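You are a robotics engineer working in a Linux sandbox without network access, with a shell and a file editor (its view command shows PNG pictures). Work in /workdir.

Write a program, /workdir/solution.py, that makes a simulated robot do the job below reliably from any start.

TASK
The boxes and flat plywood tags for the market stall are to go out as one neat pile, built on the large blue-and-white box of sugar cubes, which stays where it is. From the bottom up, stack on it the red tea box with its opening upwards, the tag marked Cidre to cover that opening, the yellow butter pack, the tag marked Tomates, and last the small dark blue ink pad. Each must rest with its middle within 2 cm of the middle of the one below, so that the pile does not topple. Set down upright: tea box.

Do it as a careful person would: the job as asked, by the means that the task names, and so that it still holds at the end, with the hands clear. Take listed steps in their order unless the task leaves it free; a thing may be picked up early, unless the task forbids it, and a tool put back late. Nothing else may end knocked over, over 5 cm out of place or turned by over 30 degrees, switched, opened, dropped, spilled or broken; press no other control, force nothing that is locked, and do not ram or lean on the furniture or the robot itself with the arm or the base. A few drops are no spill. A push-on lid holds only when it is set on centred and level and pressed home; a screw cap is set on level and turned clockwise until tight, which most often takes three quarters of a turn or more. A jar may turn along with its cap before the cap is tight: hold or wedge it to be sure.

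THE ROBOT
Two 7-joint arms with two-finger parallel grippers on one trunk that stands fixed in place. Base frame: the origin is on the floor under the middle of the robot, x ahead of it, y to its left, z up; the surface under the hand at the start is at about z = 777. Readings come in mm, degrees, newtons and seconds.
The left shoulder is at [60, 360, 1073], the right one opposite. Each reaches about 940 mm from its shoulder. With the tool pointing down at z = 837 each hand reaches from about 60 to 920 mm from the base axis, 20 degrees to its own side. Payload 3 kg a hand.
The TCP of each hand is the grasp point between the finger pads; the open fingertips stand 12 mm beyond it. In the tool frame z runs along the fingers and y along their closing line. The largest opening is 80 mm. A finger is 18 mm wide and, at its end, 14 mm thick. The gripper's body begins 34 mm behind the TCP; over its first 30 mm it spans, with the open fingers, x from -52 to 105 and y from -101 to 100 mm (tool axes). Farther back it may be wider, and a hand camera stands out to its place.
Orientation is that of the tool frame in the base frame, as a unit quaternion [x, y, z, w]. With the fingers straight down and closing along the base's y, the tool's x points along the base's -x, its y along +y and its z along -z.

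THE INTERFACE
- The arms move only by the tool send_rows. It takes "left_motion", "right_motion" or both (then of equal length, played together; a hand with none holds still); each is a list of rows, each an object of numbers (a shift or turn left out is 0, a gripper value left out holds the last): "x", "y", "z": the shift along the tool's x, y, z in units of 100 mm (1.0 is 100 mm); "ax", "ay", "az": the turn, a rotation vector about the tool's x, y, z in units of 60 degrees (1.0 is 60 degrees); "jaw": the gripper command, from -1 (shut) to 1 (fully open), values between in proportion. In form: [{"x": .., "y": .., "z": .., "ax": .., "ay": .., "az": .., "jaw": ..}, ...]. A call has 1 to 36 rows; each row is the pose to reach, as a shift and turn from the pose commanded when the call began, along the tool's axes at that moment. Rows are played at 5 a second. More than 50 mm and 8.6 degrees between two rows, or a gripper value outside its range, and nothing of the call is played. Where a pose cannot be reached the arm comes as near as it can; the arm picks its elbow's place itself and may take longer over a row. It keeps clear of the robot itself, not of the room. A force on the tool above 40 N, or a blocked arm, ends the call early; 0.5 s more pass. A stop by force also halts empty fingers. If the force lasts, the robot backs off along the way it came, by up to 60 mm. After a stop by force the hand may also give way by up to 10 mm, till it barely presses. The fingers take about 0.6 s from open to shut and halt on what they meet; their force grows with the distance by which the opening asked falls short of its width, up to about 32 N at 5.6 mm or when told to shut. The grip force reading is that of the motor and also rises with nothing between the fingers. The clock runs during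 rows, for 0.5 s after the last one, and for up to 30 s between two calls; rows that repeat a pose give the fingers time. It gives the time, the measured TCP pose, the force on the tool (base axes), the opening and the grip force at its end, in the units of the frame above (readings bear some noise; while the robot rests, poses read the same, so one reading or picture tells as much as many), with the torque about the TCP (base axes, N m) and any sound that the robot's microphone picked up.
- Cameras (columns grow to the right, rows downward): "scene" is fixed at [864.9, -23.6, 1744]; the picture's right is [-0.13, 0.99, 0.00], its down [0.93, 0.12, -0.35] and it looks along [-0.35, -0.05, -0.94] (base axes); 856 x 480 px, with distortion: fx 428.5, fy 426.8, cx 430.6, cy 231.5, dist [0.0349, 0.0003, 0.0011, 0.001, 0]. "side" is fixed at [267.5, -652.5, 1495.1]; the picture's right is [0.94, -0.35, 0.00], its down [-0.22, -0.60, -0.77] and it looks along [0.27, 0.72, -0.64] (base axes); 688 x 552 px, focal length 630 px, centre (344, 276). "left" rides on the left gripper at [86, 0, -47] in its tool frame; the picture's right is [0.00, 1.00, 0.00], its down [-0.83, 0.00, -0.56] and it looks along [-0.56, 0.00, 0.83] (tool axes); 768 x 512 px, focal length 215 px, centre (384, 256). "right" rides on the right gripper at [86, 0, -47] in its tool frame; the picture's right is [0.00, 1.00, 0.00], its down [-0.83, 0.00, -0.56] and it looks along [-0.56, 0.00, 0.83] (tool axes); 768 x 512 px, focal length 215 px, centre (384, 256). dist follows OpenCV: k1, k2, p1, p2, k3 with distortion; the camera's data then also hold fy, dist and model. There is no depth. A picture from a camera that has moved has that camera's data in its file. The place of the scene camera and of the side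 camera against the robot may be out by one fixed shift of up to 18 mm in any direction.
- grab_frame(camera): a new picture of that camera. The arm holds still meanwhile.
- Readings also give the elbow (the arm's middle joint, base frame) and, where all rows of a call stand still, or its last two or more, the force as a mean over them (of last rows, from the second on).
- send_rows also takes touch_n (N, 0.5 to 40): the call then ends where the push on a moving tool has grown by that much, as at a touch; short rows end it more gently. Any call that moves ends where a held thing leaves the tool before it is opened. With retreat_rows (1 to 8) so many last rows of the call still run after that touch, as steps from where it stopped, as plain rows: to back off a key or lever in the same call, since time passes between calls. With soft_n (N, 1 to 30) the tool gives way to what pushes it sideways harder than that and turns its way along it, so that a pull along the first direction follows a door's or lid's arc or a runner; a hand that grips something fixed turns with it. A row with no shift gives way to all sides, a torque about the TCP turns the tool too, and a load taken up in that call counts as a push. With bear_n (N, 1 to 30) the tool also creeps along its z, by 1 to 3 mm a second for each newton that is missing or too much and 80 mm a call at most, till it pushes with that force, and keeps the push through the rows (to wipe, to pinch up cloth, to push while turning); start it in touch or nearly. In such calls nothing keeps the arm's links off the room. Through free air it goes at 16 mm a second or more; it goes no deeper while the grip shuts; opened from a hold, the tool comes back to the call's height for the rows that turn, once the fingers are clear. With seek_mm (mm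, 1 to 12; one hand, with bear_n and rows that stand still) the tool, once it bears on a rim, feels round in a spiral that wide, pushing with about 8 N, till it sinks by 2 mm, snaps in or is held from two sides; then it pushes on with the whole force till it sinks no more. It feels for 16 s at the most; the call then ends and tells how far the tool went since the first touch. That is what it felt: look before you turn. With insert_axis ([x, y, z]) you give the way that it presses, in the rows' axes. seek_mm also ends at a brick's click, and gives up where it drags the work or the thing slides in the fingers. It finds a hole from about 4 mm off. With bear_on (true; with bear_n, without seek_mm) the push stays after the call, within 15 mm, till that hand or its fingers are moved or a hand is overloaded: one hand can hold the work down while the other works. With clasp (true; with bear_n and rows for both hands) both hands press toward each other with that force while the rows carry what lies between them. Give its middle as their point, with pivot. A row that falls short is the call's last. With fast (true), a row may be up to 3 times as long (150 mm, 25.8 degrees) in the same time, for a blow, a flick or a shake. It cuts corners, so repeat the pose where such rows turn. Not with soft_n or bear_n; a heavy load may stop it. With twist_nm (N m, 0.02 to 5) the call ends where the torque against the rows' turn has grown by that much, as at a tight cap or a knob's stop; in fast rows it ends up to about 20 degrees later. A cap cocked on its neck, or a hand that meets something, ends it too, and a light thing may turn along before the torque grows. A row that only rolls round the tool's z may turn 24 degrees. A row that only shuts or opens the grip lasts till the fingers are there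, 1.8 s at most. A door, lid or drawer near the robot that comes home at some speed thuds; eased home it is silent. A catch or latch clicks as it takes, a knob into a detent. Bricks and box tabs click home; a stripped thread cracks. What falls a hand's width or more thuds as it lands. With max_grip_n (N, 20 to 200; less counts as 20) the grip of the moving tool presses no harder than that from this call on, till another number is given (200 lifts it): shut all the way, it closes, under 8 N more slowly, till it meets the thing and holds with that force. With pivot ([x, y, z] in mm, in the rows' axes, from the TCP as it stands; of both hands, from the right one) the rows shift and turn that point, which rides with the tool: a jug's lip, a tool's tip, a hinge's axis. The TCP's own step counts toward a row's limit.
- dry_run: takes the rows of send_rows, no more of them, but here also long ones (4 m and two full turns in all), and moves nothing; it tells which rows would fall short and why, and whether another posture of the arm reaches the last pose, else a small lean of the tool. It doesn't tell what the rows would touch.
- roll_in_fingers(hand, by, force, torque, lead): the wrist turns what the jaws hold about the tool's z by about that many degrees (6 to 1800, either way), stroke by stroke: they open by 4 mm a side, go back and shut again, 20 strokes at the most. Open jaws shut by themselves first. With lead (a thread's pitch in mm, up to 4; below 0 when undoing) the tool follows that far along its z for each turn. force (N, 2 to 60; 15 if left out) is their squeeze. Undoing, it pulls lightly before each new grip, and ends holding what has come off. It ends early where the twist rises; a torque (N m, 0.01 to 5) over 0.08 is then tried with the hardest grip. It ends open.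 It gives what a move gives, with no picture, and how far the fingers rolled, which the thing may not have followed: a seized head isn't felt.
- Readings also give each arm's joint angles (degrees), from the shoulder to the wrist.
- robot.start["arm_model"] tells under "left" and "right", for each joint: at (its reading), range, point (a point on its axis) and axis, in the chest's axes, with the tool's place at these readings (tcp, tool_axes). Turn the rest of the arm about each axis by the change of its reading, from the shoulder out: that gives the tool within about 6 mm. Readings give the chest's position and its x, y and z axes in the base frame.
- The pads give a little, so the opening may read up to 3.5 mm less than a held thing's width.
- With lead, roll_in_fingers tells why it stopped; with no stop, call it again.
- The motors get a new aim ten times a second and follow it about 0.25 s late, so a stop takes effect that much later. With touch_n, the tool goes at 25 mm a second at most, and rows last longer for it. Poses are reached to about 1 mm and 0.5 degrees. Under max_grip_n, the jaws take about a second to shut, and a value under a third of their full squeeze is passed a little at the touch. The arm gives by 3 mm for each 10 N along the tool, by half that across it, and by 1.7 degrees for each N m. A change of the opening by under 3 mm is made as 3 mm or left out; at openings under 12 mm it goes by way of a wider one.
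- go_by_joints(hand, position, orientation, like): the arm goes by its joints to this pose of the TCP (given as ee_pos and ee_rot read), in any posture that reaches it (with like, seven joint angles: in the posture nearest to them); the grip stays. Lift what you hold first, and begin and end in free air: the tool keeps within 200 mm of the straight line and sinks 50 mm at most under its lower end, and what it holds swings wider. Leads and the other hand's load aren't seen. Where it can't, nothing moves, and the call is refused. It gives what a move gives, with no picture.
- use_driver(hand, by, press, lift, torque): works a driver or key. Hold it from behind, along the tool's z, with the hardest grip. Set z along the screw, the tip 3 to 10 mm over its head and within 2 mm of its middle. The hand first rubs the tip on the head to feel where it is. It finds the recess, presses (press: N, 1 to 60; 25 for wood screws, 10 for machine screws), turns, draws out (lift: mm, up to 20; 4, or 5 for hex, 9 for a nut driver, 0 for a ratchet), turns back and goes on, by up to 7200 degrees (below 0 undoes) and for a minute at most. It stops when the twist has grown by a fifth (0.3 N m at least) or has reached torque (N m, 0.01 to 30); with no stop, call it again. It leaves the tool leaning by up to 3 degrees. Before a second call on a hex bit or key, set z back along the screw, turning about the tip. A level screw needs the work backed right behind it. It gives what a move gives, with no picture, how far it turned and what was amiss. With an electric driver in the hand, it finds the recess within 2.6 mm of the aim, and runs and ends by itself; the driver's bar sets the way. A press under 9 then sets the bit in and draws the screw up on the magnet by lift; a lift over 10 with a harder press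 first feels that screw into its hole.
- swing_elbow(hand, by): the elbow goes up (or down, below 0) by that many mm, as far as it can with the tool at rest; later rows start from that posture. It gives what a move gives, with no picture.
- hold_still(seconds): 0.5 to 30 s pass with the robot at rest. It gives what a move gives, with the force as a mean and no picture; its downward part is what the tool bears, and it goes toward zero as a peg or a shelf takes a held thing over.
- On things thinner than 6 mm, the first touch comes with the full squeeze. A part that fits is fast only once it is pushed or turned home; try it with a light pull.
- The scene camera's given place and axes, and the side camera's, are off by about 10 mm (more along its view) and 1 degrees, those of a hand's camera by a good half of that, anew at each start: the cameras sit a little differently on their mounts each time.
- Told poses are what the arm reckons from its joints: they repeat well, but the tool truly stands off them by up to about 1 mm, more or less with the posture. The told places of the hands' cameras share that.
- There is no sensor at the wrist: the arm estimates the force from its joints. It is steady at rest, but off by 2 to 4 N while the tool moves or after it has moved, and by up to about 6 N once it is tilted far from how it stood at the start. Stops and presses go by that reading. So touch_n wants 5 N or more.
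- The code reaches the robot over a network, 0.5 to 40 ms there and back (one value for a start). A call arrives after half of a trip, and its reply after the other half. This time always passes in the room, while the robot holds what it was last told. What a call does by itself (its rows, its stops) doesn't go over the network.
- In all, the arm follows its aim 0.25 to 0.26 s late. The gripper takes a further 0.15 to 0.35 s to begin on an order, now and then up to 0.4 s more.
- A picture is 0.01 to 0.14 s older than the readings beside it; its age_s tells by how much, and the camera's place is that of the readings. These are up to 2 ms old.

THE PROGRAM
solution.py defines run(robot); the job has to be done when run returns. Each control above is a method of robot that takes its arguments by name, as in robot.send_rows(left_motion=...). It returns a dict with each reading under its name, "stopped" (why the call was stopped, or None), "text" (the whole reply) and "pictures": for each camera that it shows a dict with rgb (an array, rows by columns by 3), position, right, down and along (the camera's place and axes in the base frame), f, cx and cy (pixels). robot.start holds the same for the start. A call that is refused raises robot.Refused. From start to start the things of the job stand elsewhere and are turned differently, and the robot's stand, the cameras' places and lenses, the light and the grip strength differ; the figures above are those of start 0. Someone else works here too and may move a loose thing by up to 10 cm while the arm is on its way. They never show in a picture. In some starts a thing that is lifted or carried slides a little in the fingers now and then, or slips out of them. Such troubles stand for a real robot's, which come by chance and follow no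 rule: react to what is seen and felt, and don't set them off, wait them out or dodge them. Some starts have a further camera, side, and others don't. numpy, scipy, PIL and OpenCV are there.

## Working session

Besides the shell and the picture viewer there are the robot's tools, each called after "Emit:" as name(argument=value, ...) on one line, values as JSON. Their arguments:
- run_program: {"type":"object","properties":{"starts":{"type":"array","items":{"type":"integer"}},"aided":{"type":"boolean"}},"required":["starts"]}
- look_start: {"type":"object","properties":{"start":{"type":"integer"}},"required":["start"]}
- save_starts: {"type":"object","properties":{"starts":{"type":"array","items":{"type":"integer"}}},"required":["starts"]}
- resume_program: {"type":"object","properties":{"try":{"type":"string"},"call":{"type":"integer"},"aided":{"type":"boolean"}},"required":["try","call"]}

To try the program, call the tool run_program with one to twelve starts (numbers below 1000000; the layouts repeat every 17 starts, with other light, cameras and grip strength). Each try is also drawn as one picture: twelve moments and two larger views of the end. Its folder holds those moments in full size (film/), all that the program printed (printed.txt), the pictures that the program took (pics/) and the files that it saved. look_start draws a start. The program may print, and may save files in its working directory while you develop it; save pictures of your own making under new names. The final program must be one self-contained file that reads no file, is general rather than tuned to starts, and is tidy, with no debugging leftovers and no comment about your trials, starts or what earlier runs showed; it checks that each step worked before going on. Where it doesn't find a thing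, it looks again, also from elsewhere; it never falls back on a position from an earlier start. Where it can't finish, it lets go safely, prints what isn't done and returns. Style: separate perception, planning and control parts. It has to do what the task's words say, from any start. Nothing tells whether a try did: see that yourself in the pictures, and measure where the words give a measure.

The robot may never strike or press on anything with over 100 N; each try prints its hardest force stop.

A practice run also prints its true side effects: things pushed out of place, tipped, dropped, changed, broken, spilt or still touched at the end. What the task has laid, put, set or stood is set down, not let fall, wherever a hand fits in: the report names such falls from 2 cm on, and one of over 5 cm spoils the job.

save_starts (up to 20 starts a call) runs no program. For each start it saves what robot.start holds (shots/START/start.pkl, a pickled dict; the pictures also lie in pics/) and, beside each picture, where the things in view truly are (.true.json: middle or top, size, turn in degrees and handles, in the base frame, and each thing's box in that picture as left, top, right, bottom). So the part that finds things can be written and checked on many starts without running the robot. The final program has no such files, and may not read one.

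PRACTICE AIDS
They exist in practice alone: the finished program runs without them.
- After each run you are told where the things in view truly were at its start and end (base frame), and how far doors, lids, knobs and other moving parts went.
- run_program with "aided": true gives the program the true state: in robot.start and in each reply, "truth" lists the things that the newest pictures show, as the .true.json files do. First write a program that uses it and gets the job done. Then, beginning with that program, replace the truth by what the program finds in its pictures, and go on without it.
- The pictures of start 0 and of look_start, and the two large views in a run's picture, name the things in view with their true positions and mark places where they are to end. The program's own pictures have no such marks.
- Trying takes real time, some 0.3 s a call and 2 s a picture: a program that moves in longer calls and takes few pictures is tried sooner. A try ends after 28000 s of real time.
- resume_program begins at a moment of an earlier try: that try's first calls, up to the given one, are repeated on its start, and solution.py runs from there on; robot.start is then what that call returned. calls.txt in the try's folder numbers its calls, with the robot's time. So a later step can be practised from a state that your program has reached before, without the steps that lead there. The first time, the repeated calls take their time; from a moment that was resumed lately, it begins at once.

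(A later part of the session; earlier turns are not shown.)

```bash
cd /workdir && cat src/20_plan.py
```

```text
# ---------------------------------------------------------------------------
# Planning
# ---------------------------------------------------------------------------

FULL_OPENING = 80.0
TIP_BEYOND, FINGER_HALF_WIDTH, FINGER_THICKNESS = 12.5, 9.0, 14.0
WRIST_BEHIND, WRIST_ASIDE = 207.0, 88.0
WRIST_NEAREST, WRIST_FARTHEST = 212.0, 708.0
OUTWARD = {"left": 1.0, "right": -1.0}
BODY = slice(3, None)
HOVER = 65.0
LEAST_CLEARANCE = 2.5
PUSH_RUN_UP = 5.0
NEAT_OFFSET, GREATEST_OFFSET = 11.0, 19.0
ASKEW, STEEP = 5.0, 60.0
REMOVAL_COST, PUSH_COST, MISHAP_COST, RELAY_COST, BLOCKED_COST = 1.3, 2.0, 3.0, 6.0, 20.0

# The tool's position (ahead, leftward, upward), yaw and lean for looking at a place.
LOOKOUTS = (((-30, 0, 290), 0, 0), ((0, 60, 230), -65, 0), ((50, 0, 200), 0, -22),
            ((0, -60, 230), 65, 0), ((0, 0, 190), 0, 14))

# The tool's turn from the direction of a push, its opening and its cost.
PUSHING_HANDS = ((0, 24, 0.0), (180, 24, 0.0), (0, 0, 0.5), (180, 0, 0.5), (90, 0, 1.0), (270, 0, 1.0))


def hand_parts(opening):
    """Boxes (low and high corner, tool frame) that hold the half of a hand with y > 0."""
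    gap = opening / 2
    return (
        ((-FINGER_HALF_WIDTH, gap, -8), (FINGER_HALF_WIDTH, gap + FINGER_THICKNESS, TIP_BEYOND)),
        ((-10, gap, -16), (10, gap + 20, -8)),
        ((-11, gap, -36), (11, gap + 26, -16)),
        ((-23, -101, -60), (23, 101, -34)),
        ((-33, -104, -140), (33, 104, -60)),
        ((-55, -90, -230), (55, 90, -100)),
        ((-53, -18, -100), (107, 18, -42)),
    )


def clearance(pose, opening, points, parts=slice(None)):
    """How far a hand at this pose stays from the points, up to 15 mm."""
    local = localise(pose, points)
    local[:, 1] = np.abs(local[:, 1])
    room = 15.0
    for low, high in hand_parts(opening)[parts]:
        close = local[(local[:, 2] < high[2] + room) & (local[:, 1] < high[1] + room)]
        room = box_distance(close, low, high).min(initial=room)
    return room


def hand_surface(parts=slice(None), spacing=20):
    """Points all over the open hand, in its tool frame."""
    half = np.vstack([Box(make_pose(np.add(low, high) / 2), np.subtract(high, low)).surface(spacing)
                      for low, high in hand_parts(FULL_OPENING)[parts]])
    return np.vstack([half, half * (1, -1, 1)])


def tip_depth(lean):
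    """How far the lowest point of the fingers lies under the TCP."""
    lean = np.radians(lean)
    return TIP_BEYOND * np.cos(lean) + FINGER_HALF_WIDTH * abs(np.sin(lean))


@dataclass(frozen=True)
class Reach:
    """Where one arm can bring its tool, judged by the place of its wrist."""

    side: str
    shoulder: np.ndarray
    roll_range: tuple

    def _wrist_offsets(self, poses):
        """From the shoulder to the wrist, and the direction from there to the tool's axis."""
        axis = poses[..., :3, 2]
        arm = poses[..., :3, 3] - WRIST_BEHIND * axis - self.shoulder
        aside = unit(arm - (arm * axis).sum(-1, keepdims=True) * axis)
        return arm - WRIST_ASIDE * aside, aside

    def wrist(self, poses):
        """The wrist's distance from the shoulder and the last joint's angle."""
        arm, aside = self._wrist_offsets(poses)
        roll = np.arctan2(-(aside * poses[..., :3, 1]).sum(-1), -(aside * poses[..., :3, 0]).sum(-1))
        middle = np.mean(self.roll_range)
        return np.linalg.norm(arm, axis=-1), middle + wrap(OUTWARD[self.side] * np.degrees(roll) - middle)

    def wrist_underside(self, pose):
        """Points of a level plate that the wrist's housings stay above."""
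        plate = grid_points(np.arange(-120, 121, 40), np.arange(-120, 121, 40), (-60,))
        return self.shoulder + self._wrist_offsets(pose)[0] + plate[np.hypot(*plate.T[:2]) < 130]

    def cost(self, poses):
        """0 for an easy pose, more for a strained one, infinite out of reach."""
        span, roll = self.wrist(poses)
        from_other_shoulder = np.linalg.norm(self._wrist_offsets(poses)[0] + self.shoulder * (0, 2, 0), axis=-1)
        strain = (np.maximum(span - 660, 0) / 40 + np.maximum(290 - span, 0) / 50
                  + np.maximum(310 - from_other_shoulder, 0) / 50)
        allowed = ((span > WRIST_NEAREST) & (span < WRIST_FARTHEST)
                   & (roll > self.roll_range[0] + 12) & (roll < self.roll_range[1] - 12))
        return np.where(allowed, strain ** 2 + (roll / 150) ** 4, np.inf)

    def work_cost(self, poses):
        """The cost of coming down on poses from above."""
        return np.maximum.reduce([self.cost(raised(poses, rise)) for rise in (0, HOVER, 110)])

    def bearing(self, position):
        return np.degrees(np.arctan2(*(position[:2] - self.shoulder[:2])[::-1]))

    def at_bearing(self, bearing, radius, height):
        return transform(level_pose((*self.shoulder[:2], 0), bearing), np.array([radius, 0, height]))

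    def unwound_yaw(self, pose):
        """The tool's yaw, counted so that the last joint can turn between any two."""
        middle = self.bearing(pose[:3, 3]) + OUTWARD[self.side] * np.mean(self.roll_range)
        return middle + wrap(tool_angles(pose)[0] - middle)

    def within(self, pose, margin=0.0):
        """The pose, moved toward or away from the shoulder until it is in reach."""
        outward = unit(pose[:2, 3] - self.shoulder[:2])
        for _ in range(6):
            span = self.wrist(pose)[0]
            wanted = np.clip(span, WRIST_NEAREST + margin, WRIST_FARTHEST - margin)
            pose = shifted(pose, outward * (wanted - span))
        return pose

    def sweep(self, start, goal):
        """Poses from start to goal that stay in reach and turn the way the wrist allows."""
        ends = np.array([[*pose[:3, 3], self.unwound_yaw(pose), tool_angles(pose)[1]] for pose in (start, goal)])
        count = int(max(pose_gap(start, goal)[0] / 25, np.ptp(ends[:, 3]) / 15)) + 2
        between = [tool_pose(row[:3], *row[3:]) for row in np.linspace(*ends, count)[1:-1]]
        return [start, *map(self.within, between), goal]


@dataclass(frozen=True)
class Move:
    """One hand, going from the tool pose start to end, carries or pushes a thing to the pose goal."""

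    name: str
    side: str
    start: np.ndarray
    end: np.ndarray
    goal: np.ndarray
    opening: float
    cost: float
    pushing: bool = False

    def course(self, reach, now):
        """A few poses that outline the hand's whole way from where it is now."""
        over_start, over_end = raised(self.start, HOVER), raised(self.end, HOVER)
        return [*reach.sweep(now, over_start)[::-4][::-1], self.start,
                *reach.sweep(over_start, over_end)[::-3][::-1], self.end]


def cheapest(moves, count=None):
    return sorted((move for move in moves if np.isfinite(move.cost)), key=lambda move: move.cost)[:count]


def is_thin(box):
    return box.size[2] < 6


def is_squat(box):
    """Whether a push slides a thing rather than tips it."""
    return box.size[2] < 0.75 * box.size[1]


def opening_for(box):
    return min(FULL_OPENING, box.size[1] + 14)


@functools.cache
def grips(length, width, height):
    """Tool poses, in a thing's own frame, to pinch it across and to let it go, and their costs.

    At the limit of its reach the hand may come in askew, so that the fingers turn the
    thing, or lean farther to set a tag down than it can to pick it up.
    """
    box = Box(np.eye(4), np.array([length, width, height]))
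    leans, most_lean, easy_lean, easy_share, tip_heights = range(-48, 49, 8), 48, 20.0, 0.22, (3.5, 7.0)
    if is_thin(box):
        leans, most_lean, easy_lean, tip_heights = (-28, -20, -12, -6, 0, 6, 12, 20, 28), 12, 7.0, (0.5,)
    elif height > 36:
        easy_share, tip_heights = 0.15, (max(height - 36, 5), height - 28, height - 20)
    body, rows = hand_surface(BODY, 300), []
    for yaw, share, lean, tip in itertools.product((0, 180), np.linspace(-0.32, 0.32, 9), leans, tip_heights):
        for skew in (0, 14, -14) if abs(lean) > 30 and width < 69 else (0,):
            pick, release = (tool_pose((share * length, 0, tip + tip_depth(angle) - height / 2), yaw + skew, angle)
                             for angle in (np.clip(lean, -most_lean, most_lean), lean))
            over_ground = transform(pick, body)[:, 2].min() + height / 2
            if over_ground > 8 and clearance(release, FULL_OPENING, box.points, BODY) > 4:
                cost = (share / easy_share) ** 2 + (lean / easy_lean) ** 2 + (skew / 7) ** 2
                rows.append((pick, release, cost + 0.3 * tip_heights.index(tip)))
    return [np.array(column) for column in zip(*rows)]


def mishap_cost(scene, poses):
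    """The cost of tool poses by how often a move that began there has failed."""
    return sum(MISHAP_COST * (np.linalg.norm(poses[..., :2, 3] - place, axis=-1) < 6) for place in scene.mishaps)


def crowding_cost(pick, opening, obstacles):
    """The cost of a tool pose by how near the open hand comes to other things."""
    room = clearance(pick, opening, obstacles)
    return (max(10 - room, 0) / 4) ** 2 if room > LEAST_CLEARANCE else np.inf


def wrist_is_clear(reach, poses, obstacles):
    for plate in map(reach.wrist_underside, poses):
        high = obstacles[obstacles[:, 2] > plate[0, 2]]
        if (np.linalg.norm(high[:, None, :2] - plate[:, :2], axis=-1) < 20).any():
            return False
    return True


def plan_transfers(scene, name, goals, reaches, count=1, prepared=False):
    """The best ways to carry a thing to one of the (pose, cost) goals, the best first.

    With prepared, it is taken that other moves can first free the thing or bring it within reach.
    """
    box = scene.things[name]
    if not goals or box.size[1] > FULL_OPENING - 3 or scene.is_burdened(name):
        return []
    picks, releases, grip_costs = grips(*box.size)
    picks, places = box.levelled().pose @ picks, np.array([goal @ releases for goal, _ in goals])
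    costs = np.array([np.minimum(reach.work_cost(picks), RELAY_COST if prepared else np.inf) + reach.work_cost(places)
                      + np.abs(reach.wrist(picks)[1] - reach.wrist(places)[1]) / 400 for reach in reaches])
    costs += grip_costs + mishap_cost(scene, picks) + np.array([[cost] for _, cost in goals])
    obstacles = np.empty((0, 3)) if prepared else scene.obstacles(name)
    near = obstacles[np.linalg.norm(obstacles[:, :2] - box.centre[:2], axis=1) < 220]
    near = near[near[:, 2] > box.bottom + 2]
    opening, moves = opening_for(box), []
    for grip in np.argsort(costs.min(axis=(0, 1))):
        limit = moves[-1].cost if len(moves) == count else np.inf
        if costs[..., grip].min() >= limit:
            break
        for reach, by_goal in zip(reaches, costs[..., grip] + crowding_cost(picks[grip], opening, near)):
            index = by_goal.argmin()
            if by_goal[index] < limit:
                goal, place = goals[index][0], places[index, grip]
                room = clearance(place, opening, obstacles[obstacles[:, 2] > box.at(goal).bottom + 2])
                if room > LEAST_CLEARANCE and wrist_is_clear(reach, (picks[grip], place), obstacles):
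                    moves.append(Move(name, reach.side, picks[grip], place, goal, opening, by_goal[index]))
        moves = cheapest(moves, count)
    return moves


def pose_on(below, box, yaw):
    return level_pose((*below.centre[:2], below.top + box.size[2] / 2), yaw)


def stacking_goals(scene, name, reaches):
    """(pose, cost) for each way that a thing may lie on the pile."""
    box, below = scene.things[name], scene.things[BELOW[name]]
    if name == CIDRE:
        return [(pose_on(below, box, below.yaw + turn), 0.0) for turn in (0, 180)]
    goals = []
    for turn in range(0, 180, 15):
        cost = 0.0 if turn == 0 else 4.0 + abs(wrap(turn, 180)) / 30
        if name == TEA:
            cost += upper_layers_cost(scene, box.at(pose_on(below, box, below.yaw + turn)), reaches)
        goals += [(pose_on(below, box, below.yaw + turn + end), cost) for end in (0, 180)]
    return goals


def upper_layers_cost(scene, below, reaches):
    """How hard it is to line up the rest of the pile with a tea box that stands so."""
    total = 0.0
    for name in filter(scene.things.__contains__, PILE[2:]):
        box = scene.things[name]
        goals = [(pose_on(below, box, below.yaw + end), 0.0) for end in (0, 180)]
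        moves = plan_transfers(scene, name, goals, reaches, prepared=True)
        total += min([move.cost for move in moves] + [BLOCKED_COST])
        below = box.at(goals[0][0])
    return total


def footprint_room(box, obstacles):
    """How far the obstacles stay from a thing, as seen from above."""
    half = box.size[:2] / 2
    return box_distance(localise(box.pose, obstacles)[:, :2], -half, half).min(initial=99.0)


def is_safe_place(scene, position, margin):
    """Whether a position is that far from the counter's edges, and a hand's width from a wall behind it."""
    return scene.depth(position) >= margin and scene.depth(position[:2] + 110 * unit(position[:2])) > 0


def pushers(box, heading):
    """(tool pose, opening, cost) for each way to stand at the back of a thing that is to go toward heading."""
    frame = level_pose((*box.centre[:2], box.bottom), heading)
    slant, asides = wrap(heading - box.yaw, 90), [0.0]
    if box.tilt > ASKEW:
        corners = localise(frame, box.corners)
        foot = np.clip(corners[corners[:, 2] < 5, 1].mean(), -16, 16)
        asides = [foot / 2, foot + 4 * np.sign(foot)]
    facing, tip = heading - slant * (abs(slant) < 20), 0.8 if is_thin(box) else 5.0
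    for aside, (turn, opening, cost), lean in itertools.product(asides, PUSHING_HANDS, range(-48, 25, 12)):
        pose = tool_pose(transform(frame, np.array([0, aside, tip + tip_depth(lean)])), facing + turn, lean)
        yield shifted(pose, -TIP_BEYOND * pose[:2, 2]), opening, cost + (slant / 25) ** 2 + (lean / 30) ** 2


def behind(box, pose, opening, way):
    """A tool pose, drawn back against a way until the hand has a short run-up to a thing."""
    back = next(back for back in range(20, 300, 10) if clearance(shifted(pose, -back * way), opening, box.points) > 12)
    for _ in range(3):
        back -= clearance(shifted(pose, -back * way), opening, box.points) - PUSH_RUN_UP
    return shifted(pose, -back * way)


def free_lengths(scene, box, way, obstacles):
    """How far a thing may slide along a way, coming no nearer to other things or to the counter's edge."""
    level = box.levelled()
    least_room, least_depth = min(footprint_room(level, obstacles) - 2, 3), min(scene.depth(box.centre) - 2, 30)
    for length in range(20, 141, 20):
        moved = level.at(shifted(level.pose, length * way))
        if footprint_room(moved, obstacles) < least_room:
            return
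        if is_safe_place(scene, moved.centre, least_depth):
            yield length


def pushes_toward(scene, name, heading, reaches, obstacles):
    """For each arm and length, the best way to push a thing toward heading without touching anything else."""
    box, way = scene.things[name], level_pose((0, 0, 0), heading)[:2, 0]
    lengths = list(free_lengths(scene, box, way, obstacles))
    best = {}
    for pose, opening, hand_cost in sorted(pushers(box, heading), key=lambda hand: hand[2]) if lengths else ():
        start = behind(box, pose, opening, way)
        for length in range(0, lengths[-1] + 1, 20):
            end = shifted(start, (length + PUSH_RUN_UP + 1) * way) if length else start
            if clearance(end, opening, obstacles) < 3.5:
                break
            for reach in reaches if length in lengths else ():
                cost = PUSH_COST + hand_cost + length / 80 + mishap_cost(scene, start)
                limit = best[reach.side, length].cost if (reach.side, length) in best else np.inf
                if cost < limit and (cost := cost + reach.work_cost(np.array([start, end])).max()) < limit:
                    if wrist_is_clear(reach, (start, end), obstacles):
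                        goal = shifted(box.pose, length * way)
                        best[reach.side, length] = Move(name, reach.side, start, end, goal, opening, cost, True)
    return best.values()


def pushes(scene, name, reaches):
    """Ways to push a thing along the counter."""
    box, near = scene.things[name], scene.obstacles(name)
    near = near[(np.linalg.norm(near[:, :2] - box.centre[:2], axis=1) < 330) & (near[:, 2] > box.bottom + 2)]
    for heading in box.yaw + np.arange(0, 360, 15):
        yield from pushes_toward(scene, name, heading, reaches, near)


def removals(scene, name, pile, reaches):
    """Ways to carry a thing to a place on the counter where it is easy to take later."""
    box = scene.things[name]
    if not plan_transfers(scene, name, [(box.pose, 0.0)], reaches):
        return
    now, later = scene.obstacles(name), outlook(scene, name, pile).obstacles(name)
    middle_grip = tool_pose((0, 0, TIP_BEYOND - box.size[2] / 2), 0)
    goals = []
    for shift in grid_points(*[np.arange(-400, 401, 25)] * 2):
        goal = box.at(level_pose((*box.centre[:2] + shift, scene.floor + box.size[2] / 2), box.yaw))
        if is_safe_place(scene, goal.centre, 45) and (room := footprint_room(goal, now)) > 10:
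            cost = goal.offset_from(box) / 300 + (max(40 - room, 0) / 25) ** 2
            goals.append((goal.pose, cost + crowding_cost(goal.pose @ middle_grip, FULL_OPENING, later)))
    goals.sort(key=lambda goal: goal[1])
    for first, last in itertools.pairwise((0, 1, 3, 6, 10, 16, 25, 40, 70, 140)):
        for reach in reaches:
            for move in plan_transfers(scene, name, goals[first:last], [reach]):
                yield replace(move, cost=REMOVAL_COST + move.cost / 2)


def confinement(scene, name, reaches):
    """A cost that falls as a thing gets clear of the others and nearer to an arm."""
    box = scene.things[name].levelled()
    distance = min(np.linalg.norm(box.centre[:2] - reach.shoulder[:2]) for reach in reaches)
    return max(50 - footprint_room(box, scene.obstacles(name)), 0) / 2 + max(distance - 700, 0) / 2


def outcome(scene, move):
    return scene.with_thing(move.name, scene.things[move.name].at(move.goal))


def plan_levelling(scene, name, pile, reaches):
    """Moves that bring a leaning thing to lie flat, face up if they can; the best first."""
    box, moves = scene.things[name], []
    for move in pushes(scene, name, reaches):
        way = move.goal[:3, 3] - box.centre
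        face_down, too_short = 1 + unit(way) @ box.pose[:3, 2], max(60 - np.linalg.norm(way), 0) / 40
        moves.append(replace(move, cost=move.cost + face_down + too_short
                             + confinement(outcome(scene, move), name, reaches) / 4))
    if abs(box.pose[2, 1]) < 0.4:
        for move in removals(scene.with_thing(name, box.levelled()), name, pile, reaches):
            moves.append(replace(move, cost=move.cost + 6 * (box.tilt > STEEP)))
    return cheapest(moves, 16)


def outlook(scene, name, pile):
    """The scene when a thing's turn comes; pile holds the poses planned for it and the others."""
    for earlier in itertools.takewhile(lambda other: other != name, pile):
        scene = scene.with_thing(earlier, scene.things[earlier].at(pile[earlier]))
    return scene


def stacking_cost(scene, name, pile, reaches):
    goals = [(pile[name] @ level_pose((0, 0, 0), turn), 0.0) for turn in (0, 180)]
    later = outlook(scene, name, pile)
    moves = plan_transfers(later, name, goals, reaches)
    return min(moves[0].cost, BLOCKED_COST) if moves else BLOCKED_COST + confinement(later, name, reaches)


def plan_pile(scene, names, reaches):
    """The pose that each of these things is to have on the pile."""
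    pile = {}
    for name in names:
        goals = stacking_goals(scene, name, reaches)
        moves = plan_transfers(scene, name, goals, reaches, prepared=True)
        pile[name] = moves[0].goal if moves else goals[0][0]
        scene = scene.with_thing(name, scene.things[name].at(pile[name]))
    return pile


def plan_clearing(scene, pile, reaches):
    """Moves on the counter that are worth making to free the things still to stack."""
    names = list(pile)
    costs = {name: stacking_cost(scene, name, pile, reaches) for name in names}
    for hard in sorted((name for name in names if costs[name] > REMOVAL_COST + 1), key=costs.get, reverse=True):
        movers = [name for name in names if scene.things[name].offset_from(scene.things[hard]) < 130]
        moves = [move for name in movers for move in removals(scene, name, pile, reaches)]
        moves += [move for name in movers if is_squat(scene.things[name]) for move in pushes(scene, name, reaches)]
        best = {}
        for move in cheapest(moves):
            limit = best[move.side].cost if move.side in best else costs[hard]
            after, cost = outcome(scene, move), move.cost
            for name in sorted(names, key=lambda name: name != hard):
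                if cost < limit:
                    cost += max(stacking_cost(after, name, pile, reaches) - costs[name] * (name != hard), 0)
            if cost < limit:
                best[move.side] = replace(move, cost=cost)
        yield from cheapest(best.values())


def is_stacked(scene, name, tolerance):
    """Whether a thing lies level on the middle of the one that belongs under it."""
    if name not in scene.things or BELOW[name] not in scene.things:
        return False
    box, below = scene.things[name], scene.things[BELOW[name]]
    covers = name != CIDRE or abs(wrap(box.yaw - below.yaw, 180)) < tolerance
    return covers and box.tilt < ASKEW and abs(box.bottom - below.top) < 12 and box.offset_from(below) < tolerance


def unstacked(scene, tolerance=NEAT_OFFSET):
    """The things that are not yet in their places, from the bottom up."""
    def in_place(name):
        buried = name in scene.things and scene.is_burdened(name)
        return is_stacked(scene, name, GREATEST_OFFSET if buried else tolerance)

    return list(itertools.dropwhile(in_place, PILE[1:]))


def plan_next(scene, reaches):
    """Moves that bring the pile on, the best first."""
    names = list(itertools.takewhile(scene.things.__contains__, unstacked(scene)))
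    if not names or SUGAR not in scene.things:
        return
    pile = plan_pile(scene, names, reaches)
    for name in names:
        if scene.things[name].tilt > ASKEW:
            yield from plan_levelling(scene, name, pile, reaches)
    if scene.things[names[0]].tilt <= ASKEW:
        yield from plan_clearing(scene, pile, reaches)
        yield from plan_transfers(scene, names[0], stacking_goals(scene, names[0], reaches), reaches, 16)


def headroom(load):
    """How far a carried thing is kept above others; a tall one may slide down in the fingers."""
    return 22 + min(load.size[2] / 2.5, 16)


def safe_heights(reach, poses, scene, load=None):
    """For each tool pose, the least height that keeps the hand and its load (tool frame) off everything."""
    grid, obstacles = Grid(reach.shoulder, 1200, 5.0), scene.obstacles()
    tops = np.full((grid.count,) * 2, scene.floor + (80.0 if load is None else 5.0))
    np.maximum.at(tops, tuple(grid.cells(obstacles).T), obstacles[:, 2])
    tops = ndimage.maximum_filter(tops, 11)
    hand, heights = hand_surface(), []
    for pose in poses:
        points = np.vstack([transform(pose, hand), reach.wrist_underside(pose)]) - (0, 0, 20)
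        if load is not None:
            points = np.vstack([points, transform(raised(pose, -headroom(load)), load.points)])
        heights.append(pose[2, 3] + (tops[tuple(grid.cells(points).T)] - points[:, 2]).max())
    return np.array(heights)


def plan_route(reach, start, goal, scene, load=None):
    """Waypoints up from start, over everything in the scene and down to goal."""
    sweep = np.array(reach.sweep(start, goal))
    heights = safe_heights(reach, sweep, scene, load)
    heights[[0, -1]] = np.maximum(heights[[0, -1]], (start[2, 3], goal[2, 3]))
    steps_apart = np.abs(np.subtract.outer(*[np.arange(len(sweep))] * 2))
    heights = (heights - 30 * np.maximum(steps_apart - 1, 0)).max(axis=1)
    heights = np.minimum(np.maximum.accumulate(heights), np.maximum.accumulate(heights[::-1])[::-1])
    return [*(reach.within(raised(pose, height - pose[2, 3])) for pose, height in zip(sweep, heights)), goal]


def plan_lookouts(reach, place, scene, farthest):
    """Tool poses, clear of the other arm's shoulder, from which the camera sees a place from several sides."""
    radius = np.clip(np.linalg.norm(place[:2] - reach.shoulder[:2]), 450, farthest)
    for bearing in reach.bearing(place) + OUTWARD[reach.side] * np.arange(0, 45, 4):
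        frame = level_pose(reach.at_bearing(bearing, radius, scene.floor), bearing)
        if np.linalg.norm(frame[:2, 3] - reach.shoulder[:2] * (1, -1)) > 430:
            break
    poses = [reach.within(frame @ tool_pose(position, yaw, lean), 20) for position, yaw, lean in LOOKOUTS]
    heights = safe_heights(reach, poses, scene) + 25
    return [reach.within(raised(pose, max(height - pose[2, 3], 0)), 10) for pose, height in zip(poses, heights)]


def plan_parking(reach, other, work):
    """A pose high up near an arm's own shoulder, clear of the other arm at its work places."""
    links = np.vstack([np.linspace(other.shoulder[:2], place[:2], 12) for place in work])
    for bearing in OUTWARD[reach.side] * np.arange(0, 76, 15):
        position = reach.at_bearing(bearing, 350, reach.shoulder[2] + 60)
        if np.linalg.norm(links - position[:2], axis=1).min() > 300:
            break
    return tool_pose(position, bearing)
```

```bash
cd /workdir && cat src/30_arm.py src/40_job.py
```

```text
# ---------------------------------------------------------------------------
# Control
# ---------------------------------------------------------------------------

MAX_ROWS, ROW_TURN = 36, 8.0
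GENTLE_GRIP, FIRM_GRIP, GRIP_LIMIT, GRIP_PER_MM = 13.0, 19.0, 20, 2.4
TOUCH_GIVE = 1.3
MOST_MOVES = 40


def interpolate(start, waypoints, step):
    """Evenly paced poses along the waypoints, at most step and ROW_TURN apart."""
    poses = [start, *waypoints]
    gaps = np.array([pose_gap(a, b) for a, b in zip(poses, poses[1:])])
    marks = np.concatenate([[0], np.cumsum(np.max(gaps / (step, ROW_TURN), axis=1) + 1e-6)])
    stations = np.interp(np.linspace(0, marks[-1], int(marks[-1]) + 2)[1:-1], marks, range(len(poses)))
    return [blend(poses[int(station)], poses[int(station) + 1], station % 1) for station in stations] + poses[-1:]


class Arm:
    """Moves one hand, and keeps its latest readings and what it holds (in the tool frame)."""

    def __init__(self, robot, side):
        self.robot, self.side = robot, side
        model = robot.start["arm_model"][side]
        shoulder = np.add(robot.start["chest position"], model["point"][0])
        self.reach = Reach(side, shoulder, tuple(model["range"][-1]))
        self._read(robot.start)
        self.aim, self.asked_opening, self.asked_force, self.load = self.pose, self.opening, 0.0, None
        self.camera = Camera(np.eye(4), np.ones(3))

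    def view_in(self, reply):
        return View(reply["pictures"][self.side], self.camera, self.pose, self.opening)

    def look(self):
        return self.view_in(self.robot.grab_frame(camera=self.side))

    def _read(self, reply):
        self.pose = make_pose(reply[f"{self.side}_ee_pos"], Rotation.from_quat(reply[f"{self.side}_ee_rot"]))
        self.opening, self.grip_force = reply[f"{self.side}_grip_width"], reply[f"{self.side}_grip_force"]

    def _row(self, pose):
        change = np.linalg.inv(self.aim) @ pose
        turn = Rotation.from_matrix(change[:3, :3]).as_rotvec(degrees=True)
        return dict(zip(("x", "y", "z", "ax", "ay", "az"), map(float, (*change[:3, 3] / 100, *turn / 60))))

    def _play(self, poses, opening=None, **options):
        """Send poses as rows; tells why the arm stopped early, or None."""
        jaw = {} if opening is None else {"jaw": float(2 * opening / FULL_OPENING - 1)}
        while poses:
            batch = list(itertools.takewhile(lambda pose: pose_gap(self.aim, pose)[1] < 170, poses[:MAX_ROWS]))
            rows = [{**self._row(pose), **jaw} for pose in batch]
            try:
                reply = self.robot.send_rows(**{f"{self.side}_motion": rows}, **options)
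            except self.robot.Refused as refusal:
                raise Setback(str(refusal)) from refusal
            self._read(reply)
            distance, angle = pose_gap(self.pose, batch[-1])
            followed = not reply["stopped"] and distance < 1.5 and angle < 1
            self.aim = batch[-1] if followed else self.pose
            if reply["stopped"]:
                return reply["stopped"]
            if distance > 6 or angle > 3:
                raise Setback(f"the {self.side} hand fell short by {distance:.0f} mm")
            poses = poses[len(batch):]
            if poses and not followed:
                poses = [batch[-1], *poses]
        return None

    def can_follow(self, waypoints):
        every = -(-len(waypoints) // MAX_ROWS)
        rows = [self._row(pose) for pose in waypoints[::-1][::every][::-1]]
        try:
            return "fall short" not in self.robot.dry_run(**{f"{self.side}_motion": rows})["text"]
        except self.robot.Refused:
            return False

    def move(self, waypoints, step=40.0, opening=None, **options):
        stop = self._play(interpolate(self.aim, waypoints, step), opening, **options)
        if stop:
            raise Setback(stop)

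    def feel_toward(self, pose, step, force=5):
        """Go toward a pose until something is touched; tells whether it was."""
        stop = self._play(interpolate(self.aim, [pose], step), touch_n=force)
        if stop and "as was asked" not in stop:
            raise Setback(stop)
        return stop is not None

    def skim(self, gap):
        """From a touch of the counter, lift the fingertips just clear of it."""
        height = self.pose[2, 3] + gap
        for _ in range(6):
            error = height - self.pose[2, 3]
            if abs(error) < 0.45:
                return
            self._play([raised(self.aim, np.clip(error, -0.7, 0.7))])

    def rise(self, height, step=20.0):
        self.move([self.reach.within(raised(self.aim, height))], step)

    def set_opening(self, opening):
        self.asked_opening = min(opening, FULL_OPENING)
        self._play([self.aim] * 2, self.asked_opening, max_grip_n=GRIP_LIMIT)

    def grip(self, thing, force):
        """Close the fingers on a thing, which lines it up between them."""
        turn = level_pose((0, 0, 0), wrap(tool_angles(self.pose)[0] - thing.yaw, 180))
        held = np.linalg.inv(self.pose) @ shifted(turn @ shifted(thing.pose, -thing.centre), thing.centre)
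        held[1, 3] = 0
        self.load, self.asked_force = thing.at(held), force
        self.set_opening(thing.levelled().size[1] - 2)
        self.squeeze()

    def squeeze(self):
        """Narrow the opening, step by step, until the fingers press the load as hard as asked."""
        while self.grip_force < self.asked_force - 1.5:
            if self.asked_opening < self.load.size[1] - 20:
                raise Setback("there is nothing between the fingers")
            self.set_opening(self.asked_opening - min((self.asked_force - self.grip_force) / GRIP_PER_MM, 4.5))

    @property
    def held(self):
        return self.load.at(self.pose @ self.load.pose)

    def holds(self):
        self._read(self.robot.hold_still(seconds=1.0))
        return self.grip_force > 2

    def placing(self, pose, goal):
        """The tool pose, turned like this one, at which the load stands where the goal does."""
        held = self.load.at(pose @ self.load.pose)
        return shifted(pose, (*goal.centre[:2] - held.centre[:2], goal.bottom - held.bottom))

    def lower(self, pose):
        """Bring the load down until it rests; tells how far above this pose the tool then is."""
        self.move([raised(pose, max(self.aim[2, 3] - pose[2, 3], 10))], step=10)
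        if self.feel_toward(raised(pose, 8), 4):
            self.rise(2)
        if not self.feel_toward(raised(pose, -12 - self.load.at(pose @ self.load.pose).tilt), 1.3):
            raise Setback("there is nothing to set it down on")
        return self.pose[2, 3] - pose[2, 3]

    def withdraw(self):
        """Let go of the load, if there is one, and rise."""
        if self.load is not None:
            self.set_opening(max(opening_for(self.load), self.opening + 8))
            self.load = None
        self.rise(HOVER)


class Job:
    """Looks, picks a move, makes it and checks it, until the pile stands."""

    def __init__(self, robot):
        self.arms = {side: Arm(robot, side) for side in SIDES}
        self.reaches = [arm.reach for arm in self.arms.values()]
        self.middle = rough_middle([arm.view_in(robot.start) for arm in self.arms.values()])
        self.scene = unexplored(self.middle)
        self.last_seen, self.missed = {}, {}

    def run(self):
        self.survey()
        for _ in range(MOST_MOVES):
            if not unstacked(self.scene):
                return
            self.attempt(self.choose(self.scene) or self.way_out())

    def finish(self):
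        for arm in self.arms.values():
            with contextlib.suppress(Setback):
                self.park(arm, [box.centre for box in self.scene.things.values()] + [self.middle])
        for name in self.scene.missing:
            print(f"The {name} was not found.")
        left_over = unstacked(self.scene, GREATEST_OFFSET)
        print(f"Not stacked: {', '.join(left_over)}." if left_over else "The pile stands.")

    # Getting about

    def other(self, arm):
        return next(other for other in self.arms.values() if other is not arm)

    def travel(self, arm, goal, opening=None):
        route = plan_route(arm.reach, arm.aim, goal, self.scene, arm.load)
        arm.move(route, 40 if arm.load is None else 30, opening)

    def park(self, arm, work):
        pose = plan_parking(arm.reach, self.other(arm).reach, work)
        if pose_gap(pose, arm.aim)[0] > 10:
            self.travel(arm, pose)

    def make_room(self, arm, work):
        with contextlib.suppress(Setback):
            self.park(self.other(arm), [*work, arm.aim[:3, 3]])

    # Looking

    def look_around(self, arm, place, farthest):
        poses = plan_lookouts(arm.reach, place, self.scene, farthest)
        self.make_room(arm, [pose[:3, 3] for pose in poses])
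        views = []
        for pose in poses:
            if arm.can_follow(arm.reach.sweep(arm.aim, pose)):
                with contextlib.suppress(Setback):
                    self.travel(arm, pose, FULL_OPENING)
                views.append(arm.look())
        return views

    def places_to_search(self, first):
        yield first
        for name in self.scene.missing:
            if name in self.last_seen and np.linalg.norm(self.last_seen[name].centre[:2] - first[:2]) > 80:
                yield self.last_seen[name].centre
        ahead = unit(self.middle)
        yield from self.middle + 200 * np.array([ahead[::-1] * (-1, 1), ahead[::-1] * (1, -1), ahead])

    def survey(self):
        """Calibrate the cameras, and map the counter and all that is on it."""
        rounds = []
        for place in self.places_to_search(self.middle):
            views = [view for arm in self.arms.values() for view in self.look_around(arm, place, 620)]
            with contextlib.suppress(Setback):
                counter = map_counter(views, place)
                self.scene = add_missing(views, self.scene.extended(counter.outline) if rounds else counter, {})
                rounds.append(views)
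            if not self.scene.missing:
                break
        if not rounds:
            raise Setback("the pictures show too little of the counter")
        self.scene = replace(self.scene, clutter=np.vstack([find_clutter(views, self.scene) for views in rounds]))

    def look_again(self, place):
        """Bring the scene round a place up to date, and search on until nothing is missing."""
        self.last_seen.update(self.scene.things)
        for spot in self.places_to_search(place):
            views = []
            for arm in sorted(self.arms.values(), key=lambda arm: np.linalg.norm(arm.aim[:2, 3] - spot[:2])):
                views += self.look_around(arm, spot, 750)
                if len(views) > 2:
                    self.scene = add_missing(views, review(views, self.scene, spot), self.last_seen)
                    if not self.scene.missing:
                        return

    def measure(self, view, name, weight):
        """Correct a thing's place by a clear, close view of it."""
        self.accept(name, recheck([view], self.scene, name), weight)

    def confirm(self, view, name, weight, *screens):
        """Make sure that a thing is still in its place, by a view that may show just a part of it."""
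        known = self.scene.things[name]
        clue = Clue(view, known, [*self.scene.without(name).things.values(), *screens])
        self.accept(name, sight([clue], known, RESTING), weight)

    def accept(self, name, sighting, weight):
        """Move a thing that share of the way to a sighting, which has to bear the scene out."""
        known = self.scene.things[name]
        if sighting.merit > FAIR and max(pose_gap(known.pose, sighting.thing.pose)) < 9:
            self.scene = self.scene.with_thing(name, known.at(blend(known.pose, sighting.thing.pose, weight)))
        # A thing that was missed at this place before has since been found there from several sides.
        elif name not in self.missed or self.missed[name].offset_from(known) > 5:
            self.missed[name] = known
            raise Setback(f"the {name} does not show where it should be")

    # Handling

    def choose(self, scene):
        """The best move in a scene that the arm can make, or None."""
        for move in plan_next(scene, self.reaches):
            arm = self.arms[move.side]
            self.make_room(arm, [move.start[:3, 3], move.end[:3, 3]])
            if arm.can_follow(move.course(arm.reach, arm.aim)):
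                return move
        return None

    def way_out(self):
        """A move found by a fresh look or, at last, by leaving it to the hand to feel whether tall clutter is there."""
        next_thing = self.scene.things.get(unstacked(self.scene)[0])
        self.look_again(self.middle if next_thing is None else next_thing.centre)
        low = self.scene.clutter[self.scene.clutter[:, 2] < self.scene.floor + 25]
        move = self.choose(self.scene) or self.choose(replace(self.scene, clutter=low))
        if move is None:
            raise Setback("no move is left that would bring the pile on")
        return move

    def attempt(self, move):
        arm = self.arms[move.side]
        self.last_seen.update(self.scene.things)
        try:
            self.reach_for(arm, move)
            if move.pushing:
                self.push(arm, move)
            else:
                self.carry(arm, move)
            self.measure(arm.look(), move.name, 0.6)
        except Setback as setback:
            print(f"Setback with the {move.name}: {setback}")
            self.scene = replace(self.scene, mishaps=(*self.scene.mishaps, move.start[:2, 3]))
            place = arm.pose[:3, 3]
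            with contextlib.suppress(Setback):
                arm.withdraw()
            self.look_again(place)

    def reach_for(self, arm, move):
        """Bring the hand down beside a thing, going by close views of it."""
        known = self.scene.things[move.name]
        self.travel(arm, raised(move.start, HOVER), move.opening)
        if abs(arm.opening - move.opening) > 3:
            arm.set_opening(move.opening)
        self.measure(arm.look(), move.name, 0.9)
        start = self.scene.things[move.name].levelled().pose @ np.linalg.inv(known.levelled().pose) @ move.start
        start[2, 3] = move.start[2, 3]
        arm.move([raised(start, HOVER - 15)])
        if arm.feel_toward(raised(start, 6 if is_thin(known) else 0), 5, force=7):
            raise Setback("the hand met something on its way down")
        if is_thin(known) and arm.feel_toward(raised(start, -6), 1.5):
            arm.skim(1.2 if move.pushing else 0.8)
        if not move.pushing:
            self.confirm(arm.look(), move.name, 0.0)

    def push(self, arm, move):
        thing, way = self.scene.things[move.name], (move.end - move.start)[:3, 3]
        blocked = arm.feel_toward(shifted(arm.aim, way), 5, force=8)
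        arm.move([raised(shifted(arm.aim, -3 * unit(way)), 3)])
        if blocked:
            raise Setback("the push met resistance")
        self.scene = self.scene.with_thing(move.name, thing.at(move.goal))
        arm.withdraw()
        arm.set_opening(FULL_OPENING)

    def carry(self, arm, move):
        """Grip a thing and set it down at the move's goal or, failing that, where it was."""
        thing, origin = self.scene.things[move.name], arm.aim
        may_swing = move.name == TEA and np.linalg.norm(origin[:2, 3] - thing.centre[:2]) > 27
        arm.grip(thing, FIRM_GRIP if may_swing else GENTLE_GRIP)
        self.scene = self.scene.without(move.name)
        goal = thing.at(move.goal)
        try:
            arm.rise(headroom(thing) + 5, step=15)
            self.watch_load(arm)
            self.travel(arm, raised(arm.placing(move.end, goal), headroom(thing)))
            view = self.watch_load(arm)
            if is_stacked(self.scene.with_thing(move.name, goal), move.name, NEAT_OFFSET):
                self.confirm(view, BELOW[move.name], 0.4, arm.held)
                goal = goal.at(pose_on(self.scene.things[BELOW[move.name]], goal, goal.yaw))
            early = arm.lower(arm.placing(arm.aim, goal))
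        except Setback:
            if arm.holds():
                self.put_back(arm, origin)
            raise
        resting = raised(level_pose(goal.centre, arm.held.yaw), np.clip(early + TOUCH_GIVE, -2, 2.5))
        self.scene = self.scene.with_thing(move.name, thing.at(resting))
        arm.withdraw()

    def watch_load(self, arm):
        """Feel and see whether the load has slid in the fingers; gives the view."""
        arm.squeeze()
        view = arm.look()
        arm.load = arm.load.at(np.linalg.inv(arm.pose) @ held_as_seen(view, arm.held, self.scene).pose)
        return view

    def put_back(self, arm, origin):
        with contextlib.suppress(Setback):
            self.travel(arm, raised(origin, headroom(arm.load)))
        with contextlib.suppress(Setback):
            arm.feel_toward(raised(arm.aim, origin[2, 3] - arm.aim[2, 3]), 3)


def run(robot):
    job = Job(robot)
    try:
        job.run()
    except Setback as setback:
        print(f"Stopping: {setback}.")
    job.finish()
```

```bash
cd /workdir && cat src/50_spy.py tools/build.sh tools/ed.py tools/env.py tools/sum.sh; ls tools; ls runs | tail -30
```

```text
# ---- development only ----
import pickle, time, inspect, traceback
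LOG=[]; G={}
np.set_printoptions(suppress=True,linewidth=200)
def _tb(t):
    c=np.array(t['centre']); c[2]=np.mean(t['foot_top_z']); return Box(level_pose(c,t['yaw']),np.array(t['size']))
def _cmp(name,b):
    T=[t for t in G['spy'].truth or [] if 'size' in t and (t['name']==name or ('tag' in t['name'] and name in TAGS))]
    s='at %s yaw %.0f tilt %.0f'%(b.centre.round(),b.yaw,b.tilt)
    if not T: return s+' (no truth)'
    t=min(T,key=lambda t:np.linalg.norm(_tb(t).centre-b.centre)); e=localise(_tb(t).pose,b.centre)
    return s+' err %s %.1f ttilt %s%s'%(e.round(1),wrap(b.yaw-t['yaw'],180),t['tilt'],' BIGERR' if np.linalg.norm(e)>8 else '')
def _sc(sc): return dict(things={n:(b.pose,b.size,LOOKS[n].index(b.look)) for n,b in sc.things.items()},outline=sc.outline,floor=sc.floor)
class Spy:
    def __init__(s,robot): s._r=robot; s.start=robot.start; s.Refused=robot.Refused; s.n=0; s.last=robot.start; s.truth=robot.start.get('truth'); s.at={}
    def __getattr__(s,k):
        f=getattr(s._r,k)
        def g(**kw):
            o=f(**kw); s.n+=1
            if 'time_s' in o and 'left_ee_pos' in o: s.last=o
            if k=='send_rows':
                side='left' if 'left_motion' in kw else 'right'
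                print(f"   #{s.n} t={o['time_s']} {side[0]} n={len(kw[side+'_motion'])} {o[side+'_ee_pos']} F={o[side+'_wrist_force']} w={o[side+'_grip_width']} g={o[side+'_grip_force']}",(o['stopped'] or '')[:70],o.get('heard') or '')
            if k=='dry_run' and 'every' not in o['text']: print('  dry',o['text'][:200])
            if k=='grab_frame':
                s.truth=o.get('truth'); job=G['job']
                note='/'.join(f.function for f in inspect.stack()[2:6] if f.function in vars(Job))
                for t in s.truth or []:
                    if t['name'] in PILE:
                        n=t['name']
                        if n in s.at and np.linalg.norm(np.subtract(t['centre'],s.at[n][0]))>4 and (n!=G.get('cur') and n!=s.at[n][1] or 'reach_for' in note): print('  !! MOVED',n,s.at[n][0],'->',t['centre'],note)
                        s.at[n]=(t['centre'],G.get('cur'))
                c=kw['camera']; p=dict(o['pictures'][c]); p['rgb']=cv2.imencode('.png',p['rgb'])[1]
                LOG.append(dict(n=s.n,cam=c,pic=p,truth=s.truth,note=f"{G.get('cur')}:{note}",scene=_sc(job.scene),cams={k:(a.camera.mount,a.camera.white) for k,a in job.arms.items()},read={a:b for a,b in s.last.items() if a not in('pictures','text','truth')}))
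            return o
        return g
def _wrap(owner,name,after):
    f=owner[name] if isinstance(owner,dict) else getattr(owner,name)
    def g(*a,**k):
        t0=time.process_time(); r=f(*a,**k); after(r,time.process_time()-t0,*a); return r
    owner.__setitem__(name,g) if isinstance(owner,dict) else setattr(owner,name,g)
def _name(b): return next(n for n in ([G['cur']] if G.get('cur') else [])+list(PILE) if b.look in LOOKS[n])
def _s(s): return 'sup %.2f ov %.2f merit %.2f'%(s.support,s.overlap,s.merit)
_wrap(globals(),'find',lambda r,t,v,*a:print('  FIND #%d'%G['spy'].n,_name(r.thing),len(v),'views',_s(r),_cmp(_name(r.thing),r.thing),r.thing.size.round(),'%.1fs'%t))
_wrap(globals(),'track',lambda r,t,v,g,f,*a:print('  TRACK #%d'%G['spy'].n,_name(r.thing),'held' if f is PINCHED else len(v),_s(r),'gap %.1f %.1f'%pose_gap(g.pose,r.thing.pose),_cmp(_name(r.thing),r.thing)))
_wrap(globals(),'lettering_aspect',lambda r,t,v,tag,sc:print('  LETTER',r,tag.centre.round()))
_wrap(globals(),'map_counter',lambda r,t,v,m:print('  COUNTER',len(v),'views',round(r.floor,1),[x['foot_top_z'][0] for x in G['spy'].truth or [] if x['name']==SUGAR],'%.1fs'%t))
_wrap(Arm,'lower',lambda r,t,a,p:print('  LOWER early %.1f'%(a.pose-p)[2,3]))
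def _plan(m,t,job,_):
    if m is None: return print('NO PLAN')
    G['cur']=m.name; box=job.scene.things[m.name]
    print('PLAN #%d'%G['spy'].n,m.name,'PUSH' if m.pushing else 'STACK' if is_stacked(job.scene.with_thing(m.name,box.at(m.goal)),m.name,5) else 'REMOVE',m.side,'cost %.1f'%m.cost,'grip',localise(box.pose,m.start[:3,3]).round(),np.round(tool_angles(m.start)),np.round(tool_angles(m.end)),'by',(m.goal-box.pose)[:3,3].round(),round(m.opening),'%.1fs'%t)
_wrap(Job,'choose',_plan)
_accept=Job.accept
def _acc(job,name,s,w):
    if w<.5: print('  CONFIRM',name,_s(s),'gap %.1f %.1f'%pose_gap(job.scene.things[name].pose,s.thing.pose),_cmp(name,s.thing))
    return _accept(job,name,s,w)
Job.accept=_acc
_wrap(Job,'__init__',lambda r,t,job,robot:G.update(job=job))
_run=run
def run(robot):
    G['spy']=Spy(robot)
    try: _run(G['spy'])
    except Exception: print('CRASH',traceback.format_exc())
    st=dict(robot.start); st['pictures']={c:{**p,'rgb':cv2.imencode('.png',p['rgb'])[1]} for c,p in st['pictures'].items()}
    st['clutter']=G['job'].scene.clutter; st['scene']=_sc(G['job'].scene)
    pickle.dump(st,open('start.pkl','wb'))
    for i in range(0,len(LOG),20): pickle.dump(LOG[i:i+20],open(f'log{i//20}.pkl','wb'))
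    print('\n'*3+' '*2500)
#!/bin/bash
cd /workdir; cat src/00_head.py src/10_see.py <(echo) src/15_find.py src/20_plan.py src/30_arm.py src/40_job.py > final.py
if [ "$1" = dev ]; then cat final.py src/50_spy.py > solution.py; else cp final.py solution.py; fi
python3 -c "import solution" && wc -l solution.py; awk 'length>120{print "long line",FNR,length}' final.py
H,S,F,P,A,J,SPY=['/workdir/src/'+n for n in('00_head.py','10_see.py','15_find.py','20_plan.py','30_arm.py','40_job.py','50_spy.py')]
def sub(f,a,b):
    s=open(f).read(); assert s.count(a)==1,(f,s.count(a),a); open(f,'w').write(s.replace(a,b))
def between(f,a,z,b):
    s=open(f).read(); assert s.count(a)==1,(f,s.count(a),a); i=s.index(a); j=s.index(z,i+1) if z else len(s); open(f,'w').write(s[:i]+b+s[j:])
exec(open('/workdir/tools/caltest.py').read().replace("__name__=='__main__'","0"))
DS=[d for d in sorted(os.listdir('/workdir/data')) if d!='008_start21' and 'start' in d]
def tthings(truth):
    out={}; tags=[t for t in truth if 'tag' in t['name']]
    for t in truth:
        n=t['name']
        if 'tag' in n and len(tags)==2: n=TAGS[tags.index(t)]
        if n in PILE or 'tag' in n: out[n]=tbox(t)
    return out
def survey_truth(log):
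    T={}
    for e in log:
        if 'survey' in e['note']: T.update({k:v for k,v in tthings(e['truth']).items() if k in PILE})
    return T
def ready(d):
    st,log,cams,P=prep(d); T=survey_truth(log); V=[e['v'] for e in log if 'survey' in e['note']]
    mid=np.mean([b.centre for b in T.values()],0); z=counter_height(P); O=counter_outline(V,mid,z)
    balance_white(V,Grid(O.mean(0)*0+mid[:2],200,5),z)
    return log,V,T,Scene({},np.empty((0,3)),O,z)
def err(b,t):
    e=localise(t.pose,b.centre); return '[%5.1f %5.1f %5.1f] yaw %5.1f tilt %4.1f'%(*e,wrap(b.yaw-t.yaw,180),b.tilt)
def show(cl,b,t=None,scope=1.5,w=450,h=300,tint=False):
    v=cl.view; P=np.clip(v.project(b.corners),0,(768,460)); c=(P.min(0)+P.max(0))/2; k=min(w/(np.ptp(P[:,0])*1.3+9),h/(np.ptp(P[:,1])*1.3+9))
    A=np.array([[k,0,w/2-k*c[0]],[0,k,h/2-k*c[1]]]); f=lambda p:p@A[:,:2].T+A[:,2]
    src=np.uint8(np.clip(v.rgb/v.camera.white*120,0,255))[...,::-1].copy()
    if tint: src=cv2.merge([np.uint8(cl.tint*255)]*2+[np.uint8(255-cl.open*255)])
    im=cv2.warpAffine(src,A,(w,h),flags=cv2.INTER_CUBIC)
    for bb,col in [(t,(255,255,0)),(b,(0,255,0))]:
        if bb is None: continue
        px=v.project(transform(bb.pose,cl.look.vertices*bb.size)); Q=np.clip(f(px),-9000,9000)
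        for i,j in border(cl.look.faces,px)|border(cl.look.tinted_faces,px): cv2.line(im,tuple(np.int32(Q[i]*16)),tuple(np.int32(Q[j]*16)),col,1,cv2.LINE_AA,4)
    _,_,p,s=cl.edges(b,scope)
    for q,w_ in zip(f(p),s): cv2.circle(im,tuple(np.int32(q*16)),28,(255,0,255) if w_>.1 else (0,0,255),-1,cv2.LINE_AA,4)
    return im
def th(n,b): return Thing(b.pose,np.array(b.size,float),LOOKS[n][0])
def ways(n,size=None):
    t=Thing(np.eye(4),np.array(ROUGH_SIZE[n],float) if size is None else size,LOOKS[n][0]); return [t.lying_as(l) for l in LOOKS[n]]
def plot_scene(sc,V,others=(),k=1.9,px=385):
    g=Grid(np.mean([b.centre for b in sc.things.values()],0)+[30,20,0],px*k/2*1.15,k*1.15)
    S=np.array([v.from_above(v.rgb,g,sc.floor+1) for v in V]).astype(np.float32); M=np.array([v.from_above(v.unmasked,g,sc.floor+1) for v in V]); S[M==0]=np.nan
    im=np.uint8(np.clip(np.nan_to_num(np.nanmedian(S,0)),0,255))[...,::-1].copy(); f=lambda p:np.int32(((p[...,:2]-g.origin)/g.step).round())
    for p in sc.clutter: cv2.circle(im,tuple(f(p)),1,tuple(int(c) for c in JET[int(min((p[2]-sc.floor)*2+30,255))]),-1)
    cv2.polylines(im,[f(sc.outline)],True,(0,255,0))
    for b in sc.things.values(): cv2.polylines(im,[f(b.corners[[0,2,6,4]])],True,(0,255,0))
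    for b in others: cv2.polylines(im,[f(b.corners[[0,2,6,4]])],True,(255,255,255))
    return im[:px,:px]
JET=cv2.applyColorMap(np.arange(256,dtype=np.uint8)[None],cv2.COLORMAP_JET)[0]
def cached(d):
    import pickle
    C=pickle.load(open('/workdir/data/cache.pkl','rb'))[d]
    L=pickle.load(open(f'/workdir/data/{d}/log0.pkl','rb')); cams={k:Camera(*c) for k,c in C['cams'].items()}
    L=[e for e in L if 'survey' in e['note'] and e['cam'] in SIDES]
    for e in L: e['pic']=dec(e['pic'])
    V=[mkview(e,cams) for e in L]
    O={}
    for e in L:
        for t in e['truth']:
            if 'size' in t and any(k in t['name'] for k in('peg','stamp','ashtray')): O[(t['name'],)+tuple(np.round(np.array(t['centre'])/15))]=tbox(t)
    return V,Scene({n:Thing(p,s,LOOKS[n][0]) for n,(p,s) in C['things'].items()},np.empty((0,3)),C['outline'],C['floor']),O
def ctx(e):
    cams={k:Camera(*c) for k,c in e['cams'].items()}; s=e['scene']
    return mkview(e,cams),Scene({n:Thing(p,z,LOOKS[n][i]) for n,(p,z,i) in s['things'].items()},np.empty((0,3)),s['outline'],s['floor'])
#!/bin/bash
cd /workdir; tools/keep.sh
for d in runs/$1_start*; do echo "== ${d#runs/} plans: $(grep '^PLAN' $d/printed.txt | awk '{printf "%s%s ", substr($3=="tag"?$4:$3,1,3), $5=="STACK"?"":"/"$5}')"; grep 'Setback\|BIGERR\|MOVED\|dry\|CRASH\|crack\|NO PLAN\|Not stacked\|Stopping\|not found' $d/printed.txt | sed 's/; the commanded.*//; s/stopped in row//; s/Setback with the/SB/' | cut -c1-140 | head -${2:-12}; done
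belowtest.py
build.sh
caltest.py
centre.py
cluttest.py
cluttest2.py
dat.py
ed.py
env.py
ev.py
expbase.py
findtest.py
fittest.py
keep.sh
layouts.py
mc.py
mkcache.py
mkscenes.py
mont.py
plantest.py
showfail.py
stamp.py
sum.sh
summ.py
tracktest.py
008_start37
008_start39
008_start46
009_start0
009_start21
009_start24
009_start46
010_start24
011_start24
012_start24
012_start51
012_start52
012_start53
012_start54
012_start55
012_start56
012_start57
012_start59
013_start58
013_start60
013_start61
013_start62
013_start63
013_start64
013_start65
013_start66
013_start67
013_start69
013_start72
013_start74
```

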